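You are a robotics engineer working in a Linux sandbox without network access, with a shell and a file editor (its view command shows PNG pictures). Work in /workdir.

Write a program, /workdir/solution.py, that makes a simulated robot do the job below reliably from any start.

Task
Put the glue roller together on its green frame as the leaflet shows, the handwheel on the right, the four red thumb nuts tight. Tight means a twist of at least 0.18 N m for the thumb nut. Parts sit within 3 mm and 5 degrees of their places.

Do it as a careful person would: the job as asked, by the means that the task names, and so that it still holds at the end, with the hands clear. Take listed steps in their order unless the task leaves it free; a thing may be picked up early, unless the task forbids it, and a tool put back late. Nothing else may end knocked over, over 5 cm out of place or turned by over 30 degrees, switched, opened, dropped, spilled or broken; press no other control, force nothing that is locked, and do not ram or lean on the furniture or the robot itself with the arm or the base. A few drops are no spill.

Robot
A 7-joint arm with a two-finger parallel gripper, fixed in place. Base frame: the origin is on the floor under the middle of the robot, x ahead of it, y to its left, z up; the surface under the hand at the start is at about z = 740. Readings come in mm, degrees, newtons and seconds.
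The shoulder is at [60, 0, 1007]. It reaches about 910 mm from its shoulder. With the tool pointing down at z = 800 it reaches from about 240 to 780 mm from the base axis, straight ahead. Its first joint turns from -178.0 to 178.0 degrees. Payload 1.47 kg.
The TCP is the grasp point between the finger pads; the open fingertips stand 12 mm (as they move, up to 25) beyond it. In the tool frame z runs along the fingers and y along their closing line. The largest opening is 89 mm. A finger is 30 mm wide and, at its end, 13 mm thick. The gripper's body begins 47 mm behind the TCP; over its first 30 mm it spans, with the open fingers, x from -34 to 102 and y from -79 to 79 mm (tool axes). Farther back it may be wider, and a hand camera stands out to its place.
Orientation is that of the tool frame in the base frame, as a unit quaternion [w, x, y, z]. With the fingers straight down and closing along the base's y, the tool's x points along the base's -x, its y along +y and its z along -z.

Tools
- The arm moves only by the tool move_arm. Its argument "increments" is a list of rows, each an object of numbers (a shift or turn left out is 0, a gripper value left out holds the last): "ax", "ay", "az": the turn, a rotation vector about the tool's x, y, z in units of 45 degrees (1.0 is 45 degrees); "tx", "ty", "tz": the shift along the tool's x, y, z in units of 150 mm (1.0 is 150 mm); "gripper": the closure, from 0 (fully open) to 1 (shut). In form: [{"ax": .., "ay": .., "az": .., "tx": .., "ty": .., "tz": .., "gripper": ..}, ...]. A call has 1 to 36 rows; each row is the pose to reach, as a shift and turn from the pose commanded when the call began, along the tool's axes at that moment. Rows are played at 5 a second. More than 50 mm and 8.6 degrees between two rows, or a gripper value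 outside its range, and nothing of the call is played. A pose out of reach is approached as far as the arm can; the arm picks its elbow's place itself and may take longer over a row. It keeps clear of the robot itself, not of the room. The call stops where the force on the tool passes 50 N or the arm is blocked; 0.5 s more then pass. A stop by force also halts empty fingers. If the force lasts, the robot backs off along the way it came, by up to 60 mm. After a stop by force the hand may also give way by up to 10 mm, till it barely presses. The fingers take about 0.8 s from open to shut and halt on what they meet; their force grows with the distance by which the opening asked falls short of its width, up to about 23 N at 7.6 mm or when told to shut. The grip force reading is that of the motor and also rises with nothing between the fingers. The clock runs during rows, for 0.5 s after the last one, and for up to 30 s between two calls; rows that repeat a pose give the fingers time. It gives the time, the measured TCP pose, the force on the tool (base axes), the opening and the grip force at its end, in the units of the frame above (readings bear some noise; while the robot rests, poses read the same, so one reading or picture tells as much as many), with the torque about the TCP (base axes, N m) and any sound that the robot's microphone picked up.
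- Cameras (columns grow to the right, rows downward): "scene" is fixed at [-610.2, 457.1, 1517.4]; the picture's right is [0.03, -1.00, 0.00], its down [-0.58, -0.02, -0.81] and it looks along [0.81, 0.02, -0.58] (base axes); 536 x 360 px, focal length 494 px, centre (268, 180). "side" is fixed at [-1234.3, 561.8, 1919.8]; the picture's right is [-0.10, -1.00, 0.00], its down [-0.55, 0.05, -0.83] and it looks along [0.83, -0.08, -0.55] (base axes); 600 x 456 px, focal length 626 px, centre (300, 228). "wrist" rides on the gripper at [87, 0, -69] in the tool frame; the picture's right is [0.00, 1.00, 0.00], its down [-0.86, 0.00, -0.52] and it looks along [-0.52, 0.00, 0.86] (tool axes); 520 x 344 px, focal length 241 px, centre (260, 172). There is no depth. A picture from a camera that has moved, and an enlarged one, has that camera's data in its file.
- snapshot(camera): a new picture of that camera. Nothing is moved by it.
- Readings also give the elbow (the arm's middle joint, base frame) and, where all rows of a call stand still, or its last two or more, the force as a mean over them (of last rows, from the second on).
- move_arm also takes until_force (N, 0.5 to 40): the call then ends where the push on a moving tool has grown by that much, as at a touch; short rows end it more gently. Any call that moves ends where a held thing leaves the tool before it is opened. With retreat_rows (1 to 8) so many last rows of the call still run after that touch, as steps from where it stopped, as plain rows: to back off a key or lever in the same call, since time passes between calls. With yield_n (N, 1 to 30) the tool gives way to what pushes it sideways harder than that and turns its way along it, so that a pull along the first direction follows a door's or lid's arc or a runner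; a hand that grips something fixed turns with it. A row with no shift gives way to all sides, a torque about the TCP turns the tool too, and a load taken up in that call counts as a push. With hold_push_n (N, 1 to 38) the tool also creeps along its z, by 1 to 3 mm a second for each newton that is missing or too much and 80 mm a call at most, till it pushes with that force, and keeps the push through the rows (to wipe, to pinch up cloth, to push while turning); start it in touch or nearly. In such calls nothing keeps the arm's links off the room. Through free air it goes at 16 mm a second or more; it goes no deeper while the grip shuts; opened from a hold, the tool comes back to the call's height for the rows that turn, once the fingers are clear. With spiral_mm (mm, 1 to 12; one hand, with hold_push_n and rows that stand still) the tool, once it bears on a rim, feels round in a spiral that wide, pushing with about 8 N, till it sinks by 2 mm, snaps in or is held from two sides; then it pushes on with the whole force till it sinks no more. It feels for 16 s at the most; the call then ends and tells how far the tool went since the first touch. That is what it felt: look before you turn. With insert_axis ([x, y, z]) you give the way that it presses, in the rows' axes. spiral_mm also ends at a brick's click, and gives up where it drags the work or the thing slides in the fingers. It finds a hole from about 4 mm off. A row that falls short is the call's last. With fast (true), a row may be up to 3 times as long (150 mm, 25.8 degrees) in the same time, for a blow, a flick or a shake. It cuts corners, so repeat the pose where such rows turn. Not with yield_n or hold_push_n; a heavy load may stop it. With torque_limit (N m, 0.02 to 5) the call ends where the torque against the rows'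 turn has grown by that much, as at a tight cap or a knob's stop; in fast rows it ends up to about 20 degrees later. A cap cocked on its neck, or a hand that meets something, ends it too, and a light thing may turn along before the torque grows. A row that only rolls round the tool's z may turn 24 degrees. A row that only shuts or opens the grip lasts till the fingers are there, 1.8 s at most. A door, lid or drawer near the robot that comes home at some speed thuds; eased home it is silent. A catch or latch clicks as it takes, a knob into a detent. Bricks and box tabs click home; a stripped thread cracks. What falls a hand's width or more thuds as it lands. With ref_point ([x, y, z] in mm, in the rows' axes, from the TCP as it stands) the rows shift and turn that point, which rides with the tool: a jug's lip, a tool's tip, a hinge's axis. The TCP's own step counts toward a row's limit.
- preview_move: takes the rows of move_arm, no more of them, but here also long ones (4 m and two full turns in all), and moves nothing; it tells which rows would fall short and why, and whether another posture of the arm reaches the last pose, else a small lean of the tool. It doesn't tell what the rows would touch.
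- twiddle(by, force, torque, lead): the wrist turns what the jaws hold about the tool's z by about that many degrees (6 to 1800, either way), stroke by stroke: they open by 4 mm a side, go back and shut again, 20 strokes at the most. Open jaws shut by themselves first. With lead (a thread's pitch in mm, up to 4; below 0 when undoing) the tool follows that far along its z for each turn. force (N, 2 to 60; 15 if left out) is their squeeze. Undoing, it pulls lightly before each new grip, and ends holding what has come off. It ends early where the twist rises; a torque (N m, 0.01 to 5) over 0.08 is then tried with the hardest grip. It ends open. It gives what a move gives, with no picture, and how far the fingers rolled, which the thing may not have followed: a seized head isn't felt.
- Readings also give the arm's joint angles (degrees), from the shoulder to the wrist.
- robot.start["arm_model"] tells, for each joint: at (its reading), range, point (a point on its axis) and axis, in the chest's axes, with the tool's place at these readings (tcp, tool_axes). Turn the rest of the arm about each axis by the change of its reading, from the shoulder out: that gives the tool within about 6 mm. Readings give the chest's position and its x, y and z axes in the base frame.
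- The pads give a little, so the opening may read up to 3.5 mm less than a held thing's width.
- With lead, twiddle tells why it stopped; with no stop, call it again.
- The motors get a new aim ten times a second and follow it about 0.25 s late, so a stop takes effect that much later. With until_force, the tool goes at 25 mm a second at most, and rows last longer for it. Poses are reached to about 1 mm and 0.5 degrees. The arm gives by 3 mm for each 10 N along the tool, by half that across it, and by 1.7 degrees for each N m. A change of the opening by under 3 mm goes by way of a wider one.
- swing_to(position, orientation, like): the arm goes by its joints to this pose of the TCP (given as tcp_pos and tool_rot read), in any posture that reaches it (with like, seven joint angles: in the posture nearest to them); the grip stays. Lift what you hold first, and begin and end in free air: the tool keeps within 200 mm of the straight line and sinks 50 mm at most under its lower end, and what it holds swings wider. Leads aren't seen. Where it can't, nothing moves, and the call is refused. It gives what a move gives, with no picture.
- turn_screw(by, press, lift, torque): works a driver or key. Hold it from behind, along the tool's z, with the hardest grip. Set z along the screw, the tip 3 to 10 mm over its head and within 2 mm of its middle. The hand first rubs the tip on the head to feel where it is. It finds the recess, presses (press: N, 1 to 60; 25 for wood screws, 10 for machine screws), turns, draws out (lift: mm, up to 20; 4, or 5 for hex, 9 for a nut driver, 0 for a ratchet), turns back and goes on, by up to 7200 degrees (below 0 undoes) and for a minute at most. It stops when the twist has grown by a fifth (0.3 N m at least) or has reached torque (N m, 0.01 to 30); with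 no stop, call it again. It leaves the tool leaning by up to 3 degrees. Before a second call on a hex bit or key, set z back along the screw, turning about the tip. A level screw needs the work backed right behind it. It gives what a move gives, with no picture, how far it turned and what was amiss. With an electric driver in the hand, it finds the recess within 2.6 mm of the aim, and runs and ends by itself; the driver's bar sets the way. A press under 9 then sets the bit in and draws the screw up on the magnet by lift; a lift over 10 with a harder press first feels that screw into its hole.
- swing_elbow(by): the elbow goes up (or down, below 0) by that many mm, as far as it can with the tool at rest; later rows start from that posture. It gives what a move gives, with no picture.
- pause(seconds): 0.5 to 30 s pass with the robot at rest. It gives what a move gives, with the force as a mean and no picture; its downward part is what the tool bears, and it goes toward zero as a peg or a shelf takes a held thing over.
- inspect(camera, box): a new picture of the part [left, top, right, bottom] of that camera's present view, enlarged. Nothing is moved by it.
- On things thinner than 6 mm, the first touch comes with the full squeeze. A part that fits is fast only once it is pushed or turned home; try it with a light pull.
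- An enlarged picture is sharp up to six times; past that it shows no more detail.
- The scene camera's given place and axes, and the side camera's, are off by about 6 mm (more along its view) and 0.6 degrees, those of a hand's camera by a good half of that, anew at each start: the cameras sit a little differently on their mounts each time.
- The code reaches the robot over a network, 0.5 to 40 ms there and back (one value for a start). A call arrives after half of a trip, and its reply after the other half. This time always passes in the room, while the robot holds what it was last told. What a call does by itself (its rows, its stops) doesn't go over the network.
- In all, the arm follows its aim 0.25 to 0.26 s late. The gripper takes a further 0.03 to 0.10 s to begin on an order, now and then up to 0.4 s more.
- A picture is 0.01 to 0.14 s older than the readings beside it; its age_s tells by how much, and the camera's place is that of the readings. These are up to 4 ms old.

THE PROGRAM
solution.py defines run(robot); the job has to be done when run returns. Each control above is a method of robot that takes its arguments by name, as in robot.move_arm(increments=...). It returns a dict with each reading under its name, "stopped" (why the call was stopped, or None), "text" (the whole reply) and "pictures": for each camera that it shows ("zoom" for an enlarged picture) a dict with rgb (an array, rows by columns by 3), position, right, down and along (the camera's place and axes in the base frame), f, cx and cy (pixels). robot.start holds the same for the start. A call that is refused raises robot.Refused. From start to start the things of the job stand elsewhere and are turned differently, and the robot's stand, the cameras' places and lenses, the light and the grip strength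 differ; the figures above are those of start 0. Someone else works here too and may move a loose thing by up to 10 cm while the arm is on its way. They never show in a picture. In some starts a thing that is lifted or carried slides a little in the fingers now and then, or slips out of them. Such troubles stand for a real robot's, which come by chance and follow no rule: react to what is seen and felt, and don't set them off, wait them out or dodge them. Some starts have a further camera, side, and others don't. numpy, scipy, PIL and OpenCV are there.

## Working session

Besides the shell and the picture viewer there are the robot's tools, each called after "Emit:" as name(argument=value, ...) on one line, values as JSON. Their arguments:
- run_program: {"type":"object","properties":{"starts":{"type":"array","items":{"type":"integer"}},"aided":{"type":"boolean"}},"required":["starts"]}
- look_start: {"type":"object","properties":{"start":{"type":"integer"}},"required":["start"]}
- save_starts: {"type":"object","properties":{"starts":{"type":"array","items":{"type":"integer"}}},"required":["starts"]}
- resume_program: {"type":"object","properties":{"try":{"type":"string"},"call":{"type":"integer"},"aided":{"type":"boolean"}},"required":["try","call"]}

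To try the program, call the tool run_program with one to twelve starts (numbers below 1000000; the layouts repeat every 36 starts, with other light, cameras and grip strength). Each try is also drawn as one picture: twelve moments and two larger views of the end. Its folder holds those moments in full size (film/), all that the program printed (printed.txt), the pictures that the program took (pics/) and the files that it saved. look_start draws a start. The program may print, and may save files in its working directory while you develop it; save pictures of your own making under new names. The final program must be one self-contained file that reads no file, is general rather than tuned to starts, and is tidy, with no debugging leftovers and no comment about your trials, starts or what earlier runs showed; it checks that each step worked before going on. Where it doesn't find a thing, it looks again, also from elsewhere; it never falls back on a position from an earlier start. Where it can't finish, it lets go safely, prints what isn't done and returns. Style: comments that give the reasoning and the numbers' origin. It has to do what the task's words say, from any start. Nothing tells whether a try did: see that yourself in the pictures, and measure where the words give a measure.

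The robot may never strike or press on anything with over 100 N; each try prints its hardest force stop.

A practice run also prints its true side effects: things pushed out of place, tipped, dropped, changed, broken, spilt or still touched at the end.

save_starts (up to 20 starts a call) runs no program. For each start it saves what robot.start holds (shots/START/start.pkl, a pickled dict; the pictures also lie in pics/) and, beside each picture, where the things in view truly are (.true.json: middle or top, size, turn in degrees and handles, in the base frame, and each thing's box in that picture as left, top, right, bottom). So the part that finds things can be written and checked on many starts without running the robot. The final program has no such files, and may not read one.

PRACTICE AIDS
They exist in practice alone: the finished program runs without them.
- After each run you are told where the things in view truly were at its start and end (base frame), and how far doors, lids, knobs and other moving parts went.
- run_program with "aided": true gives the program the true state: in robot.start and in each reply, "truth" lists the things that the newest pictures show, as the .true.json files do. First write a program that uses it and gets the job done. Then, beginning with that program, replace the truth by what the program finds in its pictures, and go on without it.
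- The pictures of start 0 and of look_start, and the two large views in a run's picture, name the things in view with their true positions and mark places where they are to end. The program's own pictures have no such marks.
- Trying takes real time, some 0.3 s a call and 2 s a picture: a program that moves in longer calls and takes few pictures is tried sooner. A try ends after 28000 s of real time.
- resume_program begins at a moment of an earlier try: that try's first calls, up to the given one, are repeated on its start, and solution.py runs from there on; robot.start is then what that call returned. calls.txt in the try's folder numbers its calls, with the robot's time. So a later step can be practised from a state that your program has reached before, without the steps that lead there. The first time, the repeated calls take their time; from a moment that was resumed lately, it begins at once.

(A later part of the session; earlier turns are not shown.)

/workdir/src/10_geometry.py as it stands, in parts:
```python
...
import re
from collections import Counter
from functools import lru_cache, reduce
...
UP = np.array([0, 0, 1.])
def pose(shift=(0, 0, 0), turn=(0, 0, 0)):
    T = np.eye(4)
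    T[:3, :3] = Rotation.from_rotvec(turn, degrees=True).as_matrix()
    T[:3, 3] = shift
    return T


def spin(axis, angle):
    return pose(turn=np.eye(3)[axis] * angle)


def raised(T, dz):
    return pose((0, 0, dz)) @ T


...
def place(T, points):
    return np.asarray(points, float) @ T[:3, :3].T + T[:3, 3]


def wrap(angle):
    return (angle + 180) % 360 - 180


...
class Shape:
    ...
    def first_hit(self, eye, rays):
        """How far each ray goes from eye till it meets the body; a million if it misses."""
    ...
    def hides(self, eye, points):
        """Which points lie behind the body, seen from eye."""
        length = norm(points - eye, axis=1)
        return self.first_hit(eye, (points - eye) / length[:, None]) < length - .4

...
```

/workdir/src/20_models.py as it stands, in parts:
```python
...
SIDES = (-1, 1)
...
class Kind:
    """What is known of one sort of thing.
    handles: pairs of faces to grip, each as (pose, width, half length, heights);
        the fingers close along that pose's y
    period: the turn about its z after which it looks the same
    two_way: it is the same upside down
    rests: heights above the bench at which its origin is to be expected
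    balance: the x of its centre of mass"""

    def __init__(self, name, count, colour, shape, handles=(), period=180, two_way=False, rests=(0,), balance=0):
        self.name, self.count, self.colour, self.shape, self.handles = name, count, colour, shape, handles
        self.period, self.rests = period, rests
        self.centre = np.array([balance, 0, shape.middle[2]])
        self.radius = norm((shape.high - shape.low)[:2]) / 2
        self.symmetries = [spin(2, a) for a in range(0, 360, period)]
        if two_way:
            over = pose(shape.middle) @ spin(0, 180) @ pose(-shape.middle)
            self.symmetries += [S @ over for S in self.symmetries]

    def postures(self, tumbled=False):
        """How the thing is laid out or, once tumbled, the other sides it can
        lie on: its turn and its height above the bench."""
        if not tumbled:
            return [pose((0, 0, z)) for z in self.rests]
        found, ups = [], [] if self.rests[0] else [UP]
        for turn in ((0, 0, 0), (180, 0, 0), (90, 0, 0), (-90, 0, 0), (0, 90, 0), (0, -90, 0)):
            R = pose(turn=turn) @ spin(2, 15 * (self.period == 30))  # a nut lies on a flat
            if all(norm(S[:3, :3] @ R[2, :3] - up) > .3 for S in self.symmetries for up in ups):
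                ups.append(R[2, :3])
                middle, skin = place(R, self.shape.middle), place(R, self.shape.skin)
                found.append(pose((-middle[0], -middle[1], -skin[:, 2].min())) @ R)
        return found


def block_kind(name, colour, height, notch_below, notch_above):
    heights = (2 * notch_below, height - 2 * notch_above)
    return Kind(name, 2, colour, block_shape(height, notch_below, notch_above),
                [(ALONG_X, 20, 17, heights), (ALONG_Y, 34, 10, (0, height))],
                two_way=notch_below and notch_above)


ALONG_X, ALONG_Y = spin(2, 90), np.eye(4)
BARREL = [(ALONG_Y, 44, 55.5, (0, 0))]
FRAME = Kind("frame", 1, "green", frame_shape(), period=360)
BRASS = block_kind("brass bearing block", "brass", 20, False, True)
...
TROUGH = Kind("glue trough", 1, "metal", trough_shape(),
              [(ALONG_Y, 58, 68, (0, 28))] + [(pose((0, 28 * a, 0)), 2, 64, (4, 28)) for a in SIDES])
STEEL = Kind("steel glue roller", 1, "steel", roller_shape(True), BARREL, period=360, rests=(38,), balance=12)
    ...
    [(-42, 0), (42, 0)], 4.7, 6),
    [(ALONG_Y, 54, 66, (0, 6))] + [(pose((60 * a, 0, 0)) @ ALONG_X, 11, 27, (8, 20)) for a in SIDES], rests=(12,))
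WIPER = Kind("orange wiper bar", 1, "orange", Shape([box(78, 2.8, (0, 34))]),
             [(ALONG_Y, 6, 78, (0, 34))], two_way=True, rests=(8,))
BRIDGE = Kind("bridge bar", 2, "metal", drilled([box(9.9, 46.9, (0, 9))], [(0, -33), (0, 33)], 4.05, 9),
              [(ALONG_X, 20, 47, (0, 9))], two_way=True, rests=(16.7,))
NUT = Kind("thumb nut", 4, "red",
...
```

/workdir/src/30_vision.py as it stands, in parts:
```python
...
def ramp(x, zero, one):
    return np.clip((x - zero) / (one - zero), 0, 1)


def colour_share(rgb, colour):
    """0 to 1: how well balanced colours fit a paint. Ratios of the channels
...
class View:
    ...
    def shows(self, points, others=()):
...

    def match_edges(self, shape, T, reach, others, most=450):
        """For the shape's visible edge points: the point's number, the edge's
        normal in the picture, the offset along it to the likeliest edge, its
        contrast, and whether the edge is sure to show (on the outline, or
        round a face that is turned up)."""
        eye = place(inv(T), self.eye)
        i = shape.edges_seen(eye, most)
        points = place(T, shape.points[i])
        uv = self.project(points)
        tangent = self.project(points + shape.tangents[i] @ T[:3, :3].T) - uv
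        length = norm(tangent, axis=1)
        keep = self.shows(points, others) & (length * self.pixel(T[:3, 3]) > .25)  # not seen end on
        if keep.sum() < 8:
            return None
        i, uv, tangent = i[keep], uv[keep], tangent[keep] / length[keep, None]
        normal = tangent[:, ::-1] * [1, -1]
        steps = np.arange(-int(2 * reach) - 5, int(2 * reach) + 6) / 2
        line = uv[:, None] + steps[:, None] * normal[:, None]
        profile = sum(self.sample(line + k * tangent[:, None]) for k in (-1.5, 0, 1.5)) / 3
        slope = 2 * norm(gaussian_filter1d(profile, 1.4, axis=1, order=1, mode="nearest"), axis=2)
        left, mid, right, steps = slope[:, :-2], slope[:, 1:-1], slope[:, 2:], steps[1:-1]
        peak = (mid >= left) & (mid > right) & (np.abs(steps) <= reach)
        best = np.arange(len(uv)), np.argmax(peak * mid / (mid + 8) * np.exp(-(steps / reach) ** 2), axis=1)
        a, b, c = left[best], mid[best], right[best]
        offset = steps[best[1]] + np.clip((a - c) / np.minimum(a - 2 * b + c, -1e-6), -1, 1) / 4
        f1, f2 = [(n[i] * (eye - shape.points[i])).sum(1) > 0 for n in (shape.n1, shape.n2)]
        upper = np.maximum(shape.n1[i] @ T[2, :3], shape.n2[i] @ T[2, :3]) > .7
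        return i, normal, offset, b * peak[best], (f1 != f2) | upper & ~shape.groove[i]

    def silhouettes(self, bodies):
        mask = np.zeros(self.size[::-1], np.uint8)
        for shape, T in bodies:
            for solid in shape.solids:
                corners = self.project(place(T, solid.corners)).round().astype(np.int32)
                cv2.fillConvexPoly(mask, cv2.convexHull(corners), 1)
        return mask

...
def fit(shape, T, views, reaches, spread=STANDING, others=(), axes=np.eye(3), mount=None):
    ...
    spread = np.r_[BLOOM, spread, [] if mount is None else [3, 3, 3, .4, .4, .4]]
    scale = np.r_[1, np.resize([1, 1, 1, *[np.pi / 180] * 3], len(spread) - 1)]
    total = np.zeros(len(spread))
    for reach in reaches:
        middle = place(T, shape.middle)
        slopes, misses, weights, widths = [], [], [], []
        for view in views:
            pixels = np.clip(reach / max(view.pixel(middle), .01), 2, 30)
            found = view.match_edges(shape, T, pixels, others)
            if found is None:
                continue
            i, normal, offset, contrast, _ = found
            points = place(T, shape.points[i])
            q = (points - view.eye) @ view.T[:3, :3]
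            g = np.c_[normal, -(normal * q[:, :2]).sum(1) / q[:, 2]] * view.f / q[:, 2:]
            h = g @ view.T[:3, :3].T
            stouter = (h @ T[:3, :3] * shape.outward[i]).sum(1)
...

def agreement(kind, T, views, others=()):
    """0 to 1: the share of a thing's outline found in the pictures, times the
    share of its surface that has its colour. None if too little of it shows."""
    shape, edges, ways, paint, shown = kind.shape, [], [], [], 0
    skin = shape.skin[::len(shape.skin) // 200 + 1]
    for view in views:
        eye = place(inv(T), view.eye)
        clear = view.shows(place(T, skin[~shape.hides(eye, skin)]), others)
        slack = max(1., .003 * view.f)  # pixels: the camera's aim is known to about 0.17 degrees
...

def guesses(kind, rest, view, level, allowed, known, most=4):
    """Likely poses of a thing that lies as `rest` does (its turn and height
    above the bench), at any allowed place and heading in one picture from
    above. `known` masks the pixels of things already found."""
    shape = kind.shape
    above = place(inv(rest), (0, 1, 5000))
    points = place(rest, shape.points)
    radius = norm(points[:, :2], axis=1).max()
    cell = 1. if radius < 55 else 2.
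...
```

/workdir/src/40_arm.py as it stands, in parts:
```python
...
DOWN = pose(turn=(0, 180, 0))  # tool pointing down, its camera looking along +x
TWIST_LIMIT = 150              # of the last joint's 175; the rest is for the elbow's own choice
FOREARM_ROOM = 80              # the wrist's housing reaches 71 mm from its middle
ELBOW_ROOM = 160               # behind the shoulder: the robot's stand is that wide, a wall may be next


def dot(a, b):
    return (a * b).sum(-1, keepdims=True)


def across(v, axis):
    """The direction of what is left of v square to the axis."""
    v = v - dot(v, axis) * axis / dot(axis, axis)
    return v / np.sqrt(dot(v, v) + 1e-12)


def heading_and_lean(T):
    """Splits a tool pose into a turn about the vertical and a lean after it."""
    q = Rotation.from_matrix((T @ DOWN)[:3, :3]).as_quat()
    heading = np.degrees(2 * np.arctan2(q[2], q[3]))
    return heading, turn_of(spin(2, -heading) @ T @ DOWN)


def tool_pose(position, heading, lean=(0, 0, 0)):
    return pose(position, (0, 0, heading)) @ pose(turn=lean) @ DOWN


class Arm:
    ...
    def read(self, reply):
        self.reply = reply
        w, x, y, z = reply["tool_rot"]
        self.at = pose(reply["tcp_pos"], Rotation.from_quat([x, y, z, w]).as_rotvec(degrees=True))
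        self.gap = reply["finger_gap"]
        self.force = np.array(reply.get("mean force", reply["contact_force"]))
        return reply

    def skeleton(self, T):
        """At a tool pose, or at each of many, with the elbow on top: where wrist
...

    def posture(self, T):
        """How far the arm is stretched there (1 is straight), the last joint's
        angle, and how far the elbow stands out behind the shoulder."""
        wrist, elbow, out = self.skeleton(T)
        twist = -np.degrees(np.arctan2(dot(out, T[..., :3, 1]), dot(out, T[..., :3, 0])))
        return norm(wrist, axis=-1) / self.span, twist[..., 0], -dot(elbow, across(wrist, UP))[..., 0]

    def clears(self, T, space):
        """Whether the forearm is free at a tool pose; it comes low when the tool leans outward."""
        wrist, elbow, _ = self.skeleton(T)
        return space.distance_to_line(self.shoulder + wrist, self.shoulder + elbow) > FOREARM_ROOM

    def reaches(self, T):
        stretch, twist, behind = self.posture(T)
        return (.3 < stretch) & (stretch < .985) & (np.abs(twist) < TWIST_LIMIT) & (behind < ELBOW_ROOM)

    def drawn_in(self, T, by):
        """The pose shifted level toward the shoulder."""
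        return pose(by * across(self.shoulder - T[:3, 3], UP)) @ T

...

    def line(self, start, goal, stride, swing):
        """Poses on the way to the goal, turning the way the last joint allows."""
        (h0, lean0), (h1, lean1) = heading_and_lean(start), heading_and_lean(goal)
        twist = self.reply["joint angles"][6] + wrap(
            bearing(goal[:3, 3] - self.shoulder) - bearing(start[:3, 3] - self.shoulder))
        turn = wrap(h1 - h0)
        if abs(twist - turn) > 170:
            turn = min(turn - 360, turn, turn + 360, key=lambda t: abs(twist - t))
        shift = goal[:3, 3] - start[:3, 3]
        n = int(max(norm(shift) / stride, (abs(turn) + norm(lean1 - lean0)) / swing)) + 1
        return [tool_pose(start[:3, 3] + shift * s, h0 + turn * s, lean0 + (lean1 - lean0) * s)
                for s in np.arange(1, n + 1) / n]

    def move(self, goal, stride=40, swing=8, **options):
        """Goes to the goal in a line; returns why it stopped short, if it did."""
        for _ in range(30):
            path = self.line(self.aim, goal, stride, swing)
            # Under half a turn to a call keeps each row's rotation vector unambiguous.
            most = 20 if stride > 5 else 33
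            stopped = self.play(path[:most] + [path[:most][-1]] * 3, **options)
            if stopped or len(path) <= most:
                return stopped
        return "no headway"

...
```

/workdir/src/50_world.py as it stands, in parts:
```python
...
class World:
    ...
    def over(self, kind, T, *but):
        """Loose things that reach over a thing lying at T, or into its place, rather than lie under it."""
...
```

```bash
cd /workdir; cat > dev/ed.py <<'E'
def sub(f,a,b):
    f='/workdir/'+f; s=open(f).read(); assert s.count(a)==1,(f,a,s.count(a)); open(f,'w').write(s.replace(a,b))
def between(f,a,b,new):
    f='/workdir/'+f; s=open(f).read(); assert s.count(a)==1,(f,a,s.count(a)); i=s.index(a); j=s.index(b,i+1) if b else len(s); open(f,'w').write(s[:i]+new+s[j:])
E
cp -r src /tmp/src_022; python3 - <<'E'
exec(open('dev/ed.py').read())
f='src/20_models.py'
between(f,'    def postures(self','def block_kind','''    def postures(self, tumbled=False):
        """How the thing is laid out or, once tumbled, every side it can lie
        on: its turn and its height above the bench."""
        if not tumbled:
            return [pose((0, 0, self.rest))]
        found, ups = [], []
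        for turn in ((0, 0, 0), (180, 0, 0), (90, 0, 0), (-90, 0, 0), (0, 90, 0), (0, -90, 0))[:1 if self.rolls else 6]:
            R = pose(turn=turn) @ spin(2, 15 * (self.period == 30))  # a nut lies on a flat
            if all(norm(S[:3, :3] @ R[2, :3] - up) > .3 for S in self.symmetries for up in ups):
                ups.append(R[2, :3])
                middle, skin = place(R, self.shape.middle), place(R, self.shape.skin)
                found.append(pose((-middle[0], -middle[1], -skin[:, 2].min())) @ R)
        return found

    def turns(self, T):
        """How many quarter turns, each about a line that the fingers can close
        along, it takes to set the thing upright from T."""
        up = T[2, :3]
        if self.rolls or any(S[2, 2] * up[2] > .7 for S in self.symmetries):
            return 0
        level = any(abs(H[2, 1]) < .1 and abs(H[:3, 1] @ up) < .7 for H, *_ in self.handles)
        return 1 if level and abs(up[2]) <= .7 else 2


''')
sub(f,"    rests: heights above the bench at which its origin is to be expected\n","    rest: the height of its origin above the bench as it is laid out\n")
sub(f,"rests=(0,), balance=0):","rest=0, balance=0):")
sub(f,"self.period, self.rests = period, rests","self.period, self.rest, self.rolls = period, rest, handles is BARREL")
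s=open(f).read()
import re
s=re.sub(r'rests=\(([\d.]+),\)',r'rest=\1',s); open(f,'w').write(s)
sub(f,"ALONG_X, ALONG_Y = spin(2, 90), np.eye(4)","ALONG_X, ALONG_Y, ALONG_Z = spin(2, 90), np.eye(4), spin(0, 90)")
sub(f,"[(ALONG_Y, 58, 68, (0, 28))] + [(pose((0, 28 * a, 0)), 2, 64, (4, 28)) for a in SIDES])",
"""[(ALONG_Y, 58, 68, (0, 28)), (raised(ALONG_Z, 14), 28, 64, (-28, 28))]
              + [(pose((0, 28 * a, 0)), 2, 64, (4, 28)) for a in SIDES])""")
sub(f,"    [(ALONG_Y, 54, 66, (0, 6))] + [(pose(","    [(ALONG_Y, 54, 66, (0, 6)), (raised(ALONG_Z, 3), 6, 50, (-27, 27))]\n    + [(pose(")
sub(f,"[(ALONG_Y, 6, 78, (0, 34))]","[(ALONG_Y, 6, 78, (0, 34)), (raised(ALONG_Z, 17), 34, 78, (-3, 3))]")
sub(f,"[(ALONG_X, 20, 47, (0, 9))]","[(ALONG_X, 20, 47, (0, 9)), (raised(ALONG_X @ ALONG_Z, 4.5), 9, 47, (-10, 10))]")

f='src/30_vision.py'
sub(f,"def match_edges(self, shape, T, reach, others, most=450):","def match_edges(self, shape, T, reach, others, most):")
sub(f,"found = view.match_edges(shape, T, pixels, others)","found = view.match_edges(shape, T, pixels, others, 450)")
between(f,'def agreement(','def guesses(','''def slack(view):
    """In pixels: the camera's aim is known to about 0.17 degrees."""
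    return max(1., .003 * view.f)


def edges_found(shape, T, views, others=(), most=450):
    """For the edge points that are sure to show: how well each is found in
    its picture (0 to 1), and along which of the shape's axes its edge runs."""
    found, ways = [], []
    for view in views:
        if matches := view.match_edges(shape, T, 2.5 * slack(view), others, most):
            i, _, offset, contrast, sure = matches
            found += list((ramp(np.abs(offset) / slack(view), 1.5, .6) * ramp(contrast, 1, 3))[sure])
            ways += list(np.abs(shape.tangents[i[sure]]).argmax(1))
    return np.array(found), np.array(ways, int)


def evidence(shape, T, views, others=()):
    """Edge points found, less those missed. Of two poses that both fit well,
    this prefers the one that explains more of the pictures."""
    return np.sum(2 * edges_found(shape, T, views, others, 5000)[0] - 1)


def outline_share(shape, T, views, others=()):
    """A bar's short ends count for more than their length, or it could slide along itself."""
    found, ways = edges_found(shape, T, views, others)
    return np.average(found, weights=np.bincount(ways)[ways] ** -.6) if len(found) else 0


def agreement(kind, T, views, others=()):
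    """0 to 1: the share of a thing's outline found in the pictures, times the
    share of its surface that has its colour. None if too little of it shows."""
    shape, paint, shown = kind.shape, [], []
    skin = shape.skin[::len(shape.skin) // 200 + 1]
    for view in views:
        eye = place(inv(T), view.eye)
        shown.append(view.shows(place(T, skin[~shape.hides(eye, skin)]), others).mean())
        # Colour is read well inside the outline, where nothing else is in front.
        inner = cv2.findNonZero(cv2.erode(view.silhouettes([(shape, T)]), np.ones((int(2 * slack(view) + 1) | 1,) * 2)))
        if inner is not None:
            uv = inner[::len(inner) // 150 + 1].reshape(-1, 2)
            rays = view.rays(uv)
            depth = shape.first_hit(eye, rays @ T[:3, :3])
            col, row = uv[view.shows(view.eye + rays * depth[:, None], others)].T
            paint += list(colour_share(view.rgb[row, col], kind.colour))
    if not paint or max(shown) < .2:
        return None
    # Bright paints are dark on their shaded sides, but black is dark all over.
    return outline_share(shape, T, views, others) * ramp(np.mean(paint), *((.4, .8) if kind.colour == "black" else (.1, .55)))


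''')

f='src/40_arm.py'
sub(f,'''TWIST_LIMIT = 150              # of the last joint's 175; the rest is for the elbow's own choice
''','''TWIST_LIMIT = 150              # of the last joint's 175; the rest is for the elbow's own choice
LEAST_BEND = 30                # of the wrist; nearly straight, it may flip over
''')
between(f,'    def posture(self','    def clears','''    def posture(self, T):
        """How far the arm is stretched there (1 is straight), the last joint's angle,
        how far the elbow stands out behind the shoulder, and the wrist's bend."""
        wrist, elbow, out = self.skeleton(T)
        twist = -np.degrees(np.arctan2(dot(out, T[..., :3, 1]), dot(out, T[..., :3, 0])))
        bend = np.degrees(np.arctan2(dot(wrist - elbow, out), dot(wrist - elbow, T[..., :3, 2])))
        return Posture(norm(wrist, axis=-1) / self.span, twist[..., 0], -dot(elbow, across(wrist, UP))[..., 0], bend[..., 0])

''')
between(f,'    def reaches(self','    def drawn_in','''    def reaches(self, T, ease=0):
        """With ease 1, the limits are those for poses that are only passed through."""
        stretch, twist, behind, bend = self.posture(T)
        return ((.3 < stretch) & (stretch < .985 + .005 * ease) & (np.abs(twist) < TWIST_LIMIT + 12 * ease)
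                & (behind < ELBOW_ROOM + 10 * ease) & (bend > LEAST_BEND - 8 * ease))

''')
between(f,'    def line(self','    def move(self','''    def line(self, start, goal, stride, swing):
        """Poses on the way to the goal, turning the way round that the last joint allows."""
        (h0, lean0), (h1, lean1) = heading_and_lean(start), heading_and_lean(goal)
        shift, short = goal[:3, 3] - start[:3, 3], wrap(h1 - h0)

        def along(turn, n):
            return [tool_pose(start[:3, 3] + shift * s, h0 + turn * s, lean0 + (lean1 - lean0) * s)
                    for s in np.arange(1, n + 1) / n]

        turn = short
        if np.abs(np.diff(self.posture(np.array([start] + along(short, 12))).twist)).max() > 180:
            turn = short - np.copysign(360, np.diff(np.unwrap(self.posture(np.array(along(short, 12))).twist, period=360)).sum())
        return along(turn, int(max(norm(shift) / stride, (abs(turn) + norm(lean1 - lean0)) / swing)) + 1)

''')
sub(f,'''def dot(a, b):''','''Posture = namedtuple("Posture", "stretch twist behind bend")


def dot(a, b):''')
sub('src/10_geometry.py','from collections import Counter','from collections import Counter, namedtuple')
E
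grep -n 'posture(' src/*.py | grep -v 'def \|40_arm' | cut -c1-170; grep -n 'rests' src/*.py | cut -c1-150
```

```text
src/50_world.py:177:    costs[fine] = lean[fine] / 15 + (arm.posture(tools[fine])[1] / 120) ** 2
src/50_world.py:252:    stretch = arm.posture(np.array([tool_pose(p + LIFT_OFF * UP, 0) for p in place(F, spots)]))[0]
src/60_hand.py:29:            if arm.posture(aloft)[0] < .97 and space.free(turning, pose(aloft[:3, 3]), 5):
src/60_hand.py:38:            ends = [arm.drawn_in(T, d * (arm.posture(T)[0] > .7)) for T in (start, end)]
src/60_hand.py:39:            if arm.posture(np.array(arm.line(*ends, 30, 8)))[0].max() < .98:
src/60_hand.py:47:        if not all(arm.posture(T)[0] < .985 and space.free(self.boxes(), T, 10) for T in arm.line(arm.aim, goal, 15, 8)):
src/60_hand.py:102:            twist = self.arm.posture(T)[1]
src/65_survey.py:122:            stretch, _, behind = self.arm.posture(shifted)
src/70_skills.py:131:        if fall > step.fall + 3 or arm.posture(T)[0] > .99:
src/70_skills.py:204:        T = min((tool_pose(spot, heading) for heading in range(0, 360, 15)), key=lambda T: abs(arm.posture(T)[1]))
src/30_vision.py:271:    # Parts lie on the wooden rests, so what they cover may well be wood.
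src/50_world.py:241:        cradles = [raised(t.T, kind.rests[0]) for t in world.things if t.kind is CRADLE]
src/65_survey.py:85:def add_rests(world, views):
src/65_survey.py:88:        lying = [t.T for t in world.loose() if t.kind is kind and t.T[2, 3] > world.level + kind.rests[0] - 3]
src/65_survey.py:112:        add_rests(self.world, views)
```

```bash
cd /workdir && ls -la src dev && wc -l src/*.py && cat build.sh
```

```text
dev:
total 220
drwxr-xr-x 2 agent agent  4096 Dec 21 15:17 .
drwxr-xr-x 9 agent agent  4096 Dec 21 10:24 ..
-rwxr-xr-x 1 agent agent   333 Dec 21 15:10 L
-rw-r--r-- 1 agent agent 94231 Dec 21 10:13 allT.pkl
-rw-r--r-- 1 agent agent  1467 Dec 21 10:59 dtest.py
-rw-r--r-- 1 agent agent   990 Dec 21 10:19 e1.py
-rw-r--r-- 1 agent agent  1603 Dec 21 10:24 e2.py
-rw-r--r-- 1 agent agent   884 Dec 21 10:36 e3.py
-rw-r--r-- 1 agent agent  3028 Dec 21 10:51 e4.py
-rw-r--r-- 1 agent agent   854 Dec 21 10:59 e5.py
-rw-r--r-- 1 agent agent   793 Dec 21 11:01 e6.py
-rw-r--r-- 1 agent agent  1637 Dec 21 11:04 e7.py
-rw-r--r-- 1 agent agent   575 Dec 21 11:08 e8.py
-rw-r--r-- 1 agent agent   411 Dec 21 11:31 e9.py
-rw-r--r-- 1 agent agent   314 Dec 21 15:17 ed.py
-rw-r--r-- 1 agent agent  3424 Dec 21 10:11 explib.py
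-rw-r--r-- 1 agent agent  5305 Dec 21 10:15 geo.py
-rw-r--r-- 1 agent agent   575 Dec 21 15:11 holds.py
-rw-r--r-- 1 agent agent  5439 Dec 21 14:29 hook.py
-rw-r--r-- 1 agent agent   325 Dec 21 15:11 mm.py
-rw-r--r-- 1 agent agent   869 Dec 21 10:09 mont.py
-rw-r--r-- 1 agent agent   286 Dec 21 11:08 mv.py
-rw-r--r-- 1 agent agent  3439 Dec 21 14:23 off.py
-rw-r--r-- 1 agent agent  4667 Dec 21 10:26 pfit.py
-rw-r--r-- 1 agent agent  1432 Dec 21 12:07 ptest.py
-rw-r--r-- 1 agent agent   574 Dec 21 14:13 raw.py
-rw-r--r-- 1 agent agent   265 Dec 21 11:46 st2.sh
-rw-r--r-- 1 agent agent   998 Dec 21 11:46 stest.py
-rw-r--r-- 1 agent agent   712 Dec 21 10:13 tri.py

src:
total 120
drwxr-xr-x 2 agent agent  4096 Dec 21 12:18 .
drwxr-xr-x 9 agent agent  4096 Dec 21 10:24 ..
-rw-r--r-- 1 agent agent  7106 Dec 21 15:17 10_geometry.py
-rw-r--r-- 1 agent agent  9557 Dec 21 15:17 20_models.py
-rw-r--r-- 1 agent agent 16284 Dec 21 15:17 30_vision.py
-rw-r--r-- 1 agent agent  8387 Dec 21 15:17 40_arm.py
-rw-r--r-- 1 agent agent 17148 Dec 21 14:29 50_world.py
-rw-r--r-- 1 agent agent  5832 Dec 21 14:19 60_hand.py
-rw-r--r-- 1 agent agent 14609 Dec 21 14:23 65_survey.py
-rw-r--r-- 1 agent agent 11953 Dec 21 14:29 70_skills.py
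-rw-r--r-- 1 agent agent  5704 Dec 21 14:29 80_job.py
  179 src/10_geometry.py
  184 src/20_models.py
  313 src/30_vision.py
  178 src/40_arm.py
  348 src/50_world.py
  114 src/60_hand.py
  267 src/65_survey.py
  223 src/70_skills.py
  129 src/80_job.py
 1935 total
#!/bin/bash
# usage: build.sh [dev files...]  -> solution.py
cd /workdir; cat src/*.py "$@" > solution.py; python3 -m py_compile solution.py
```

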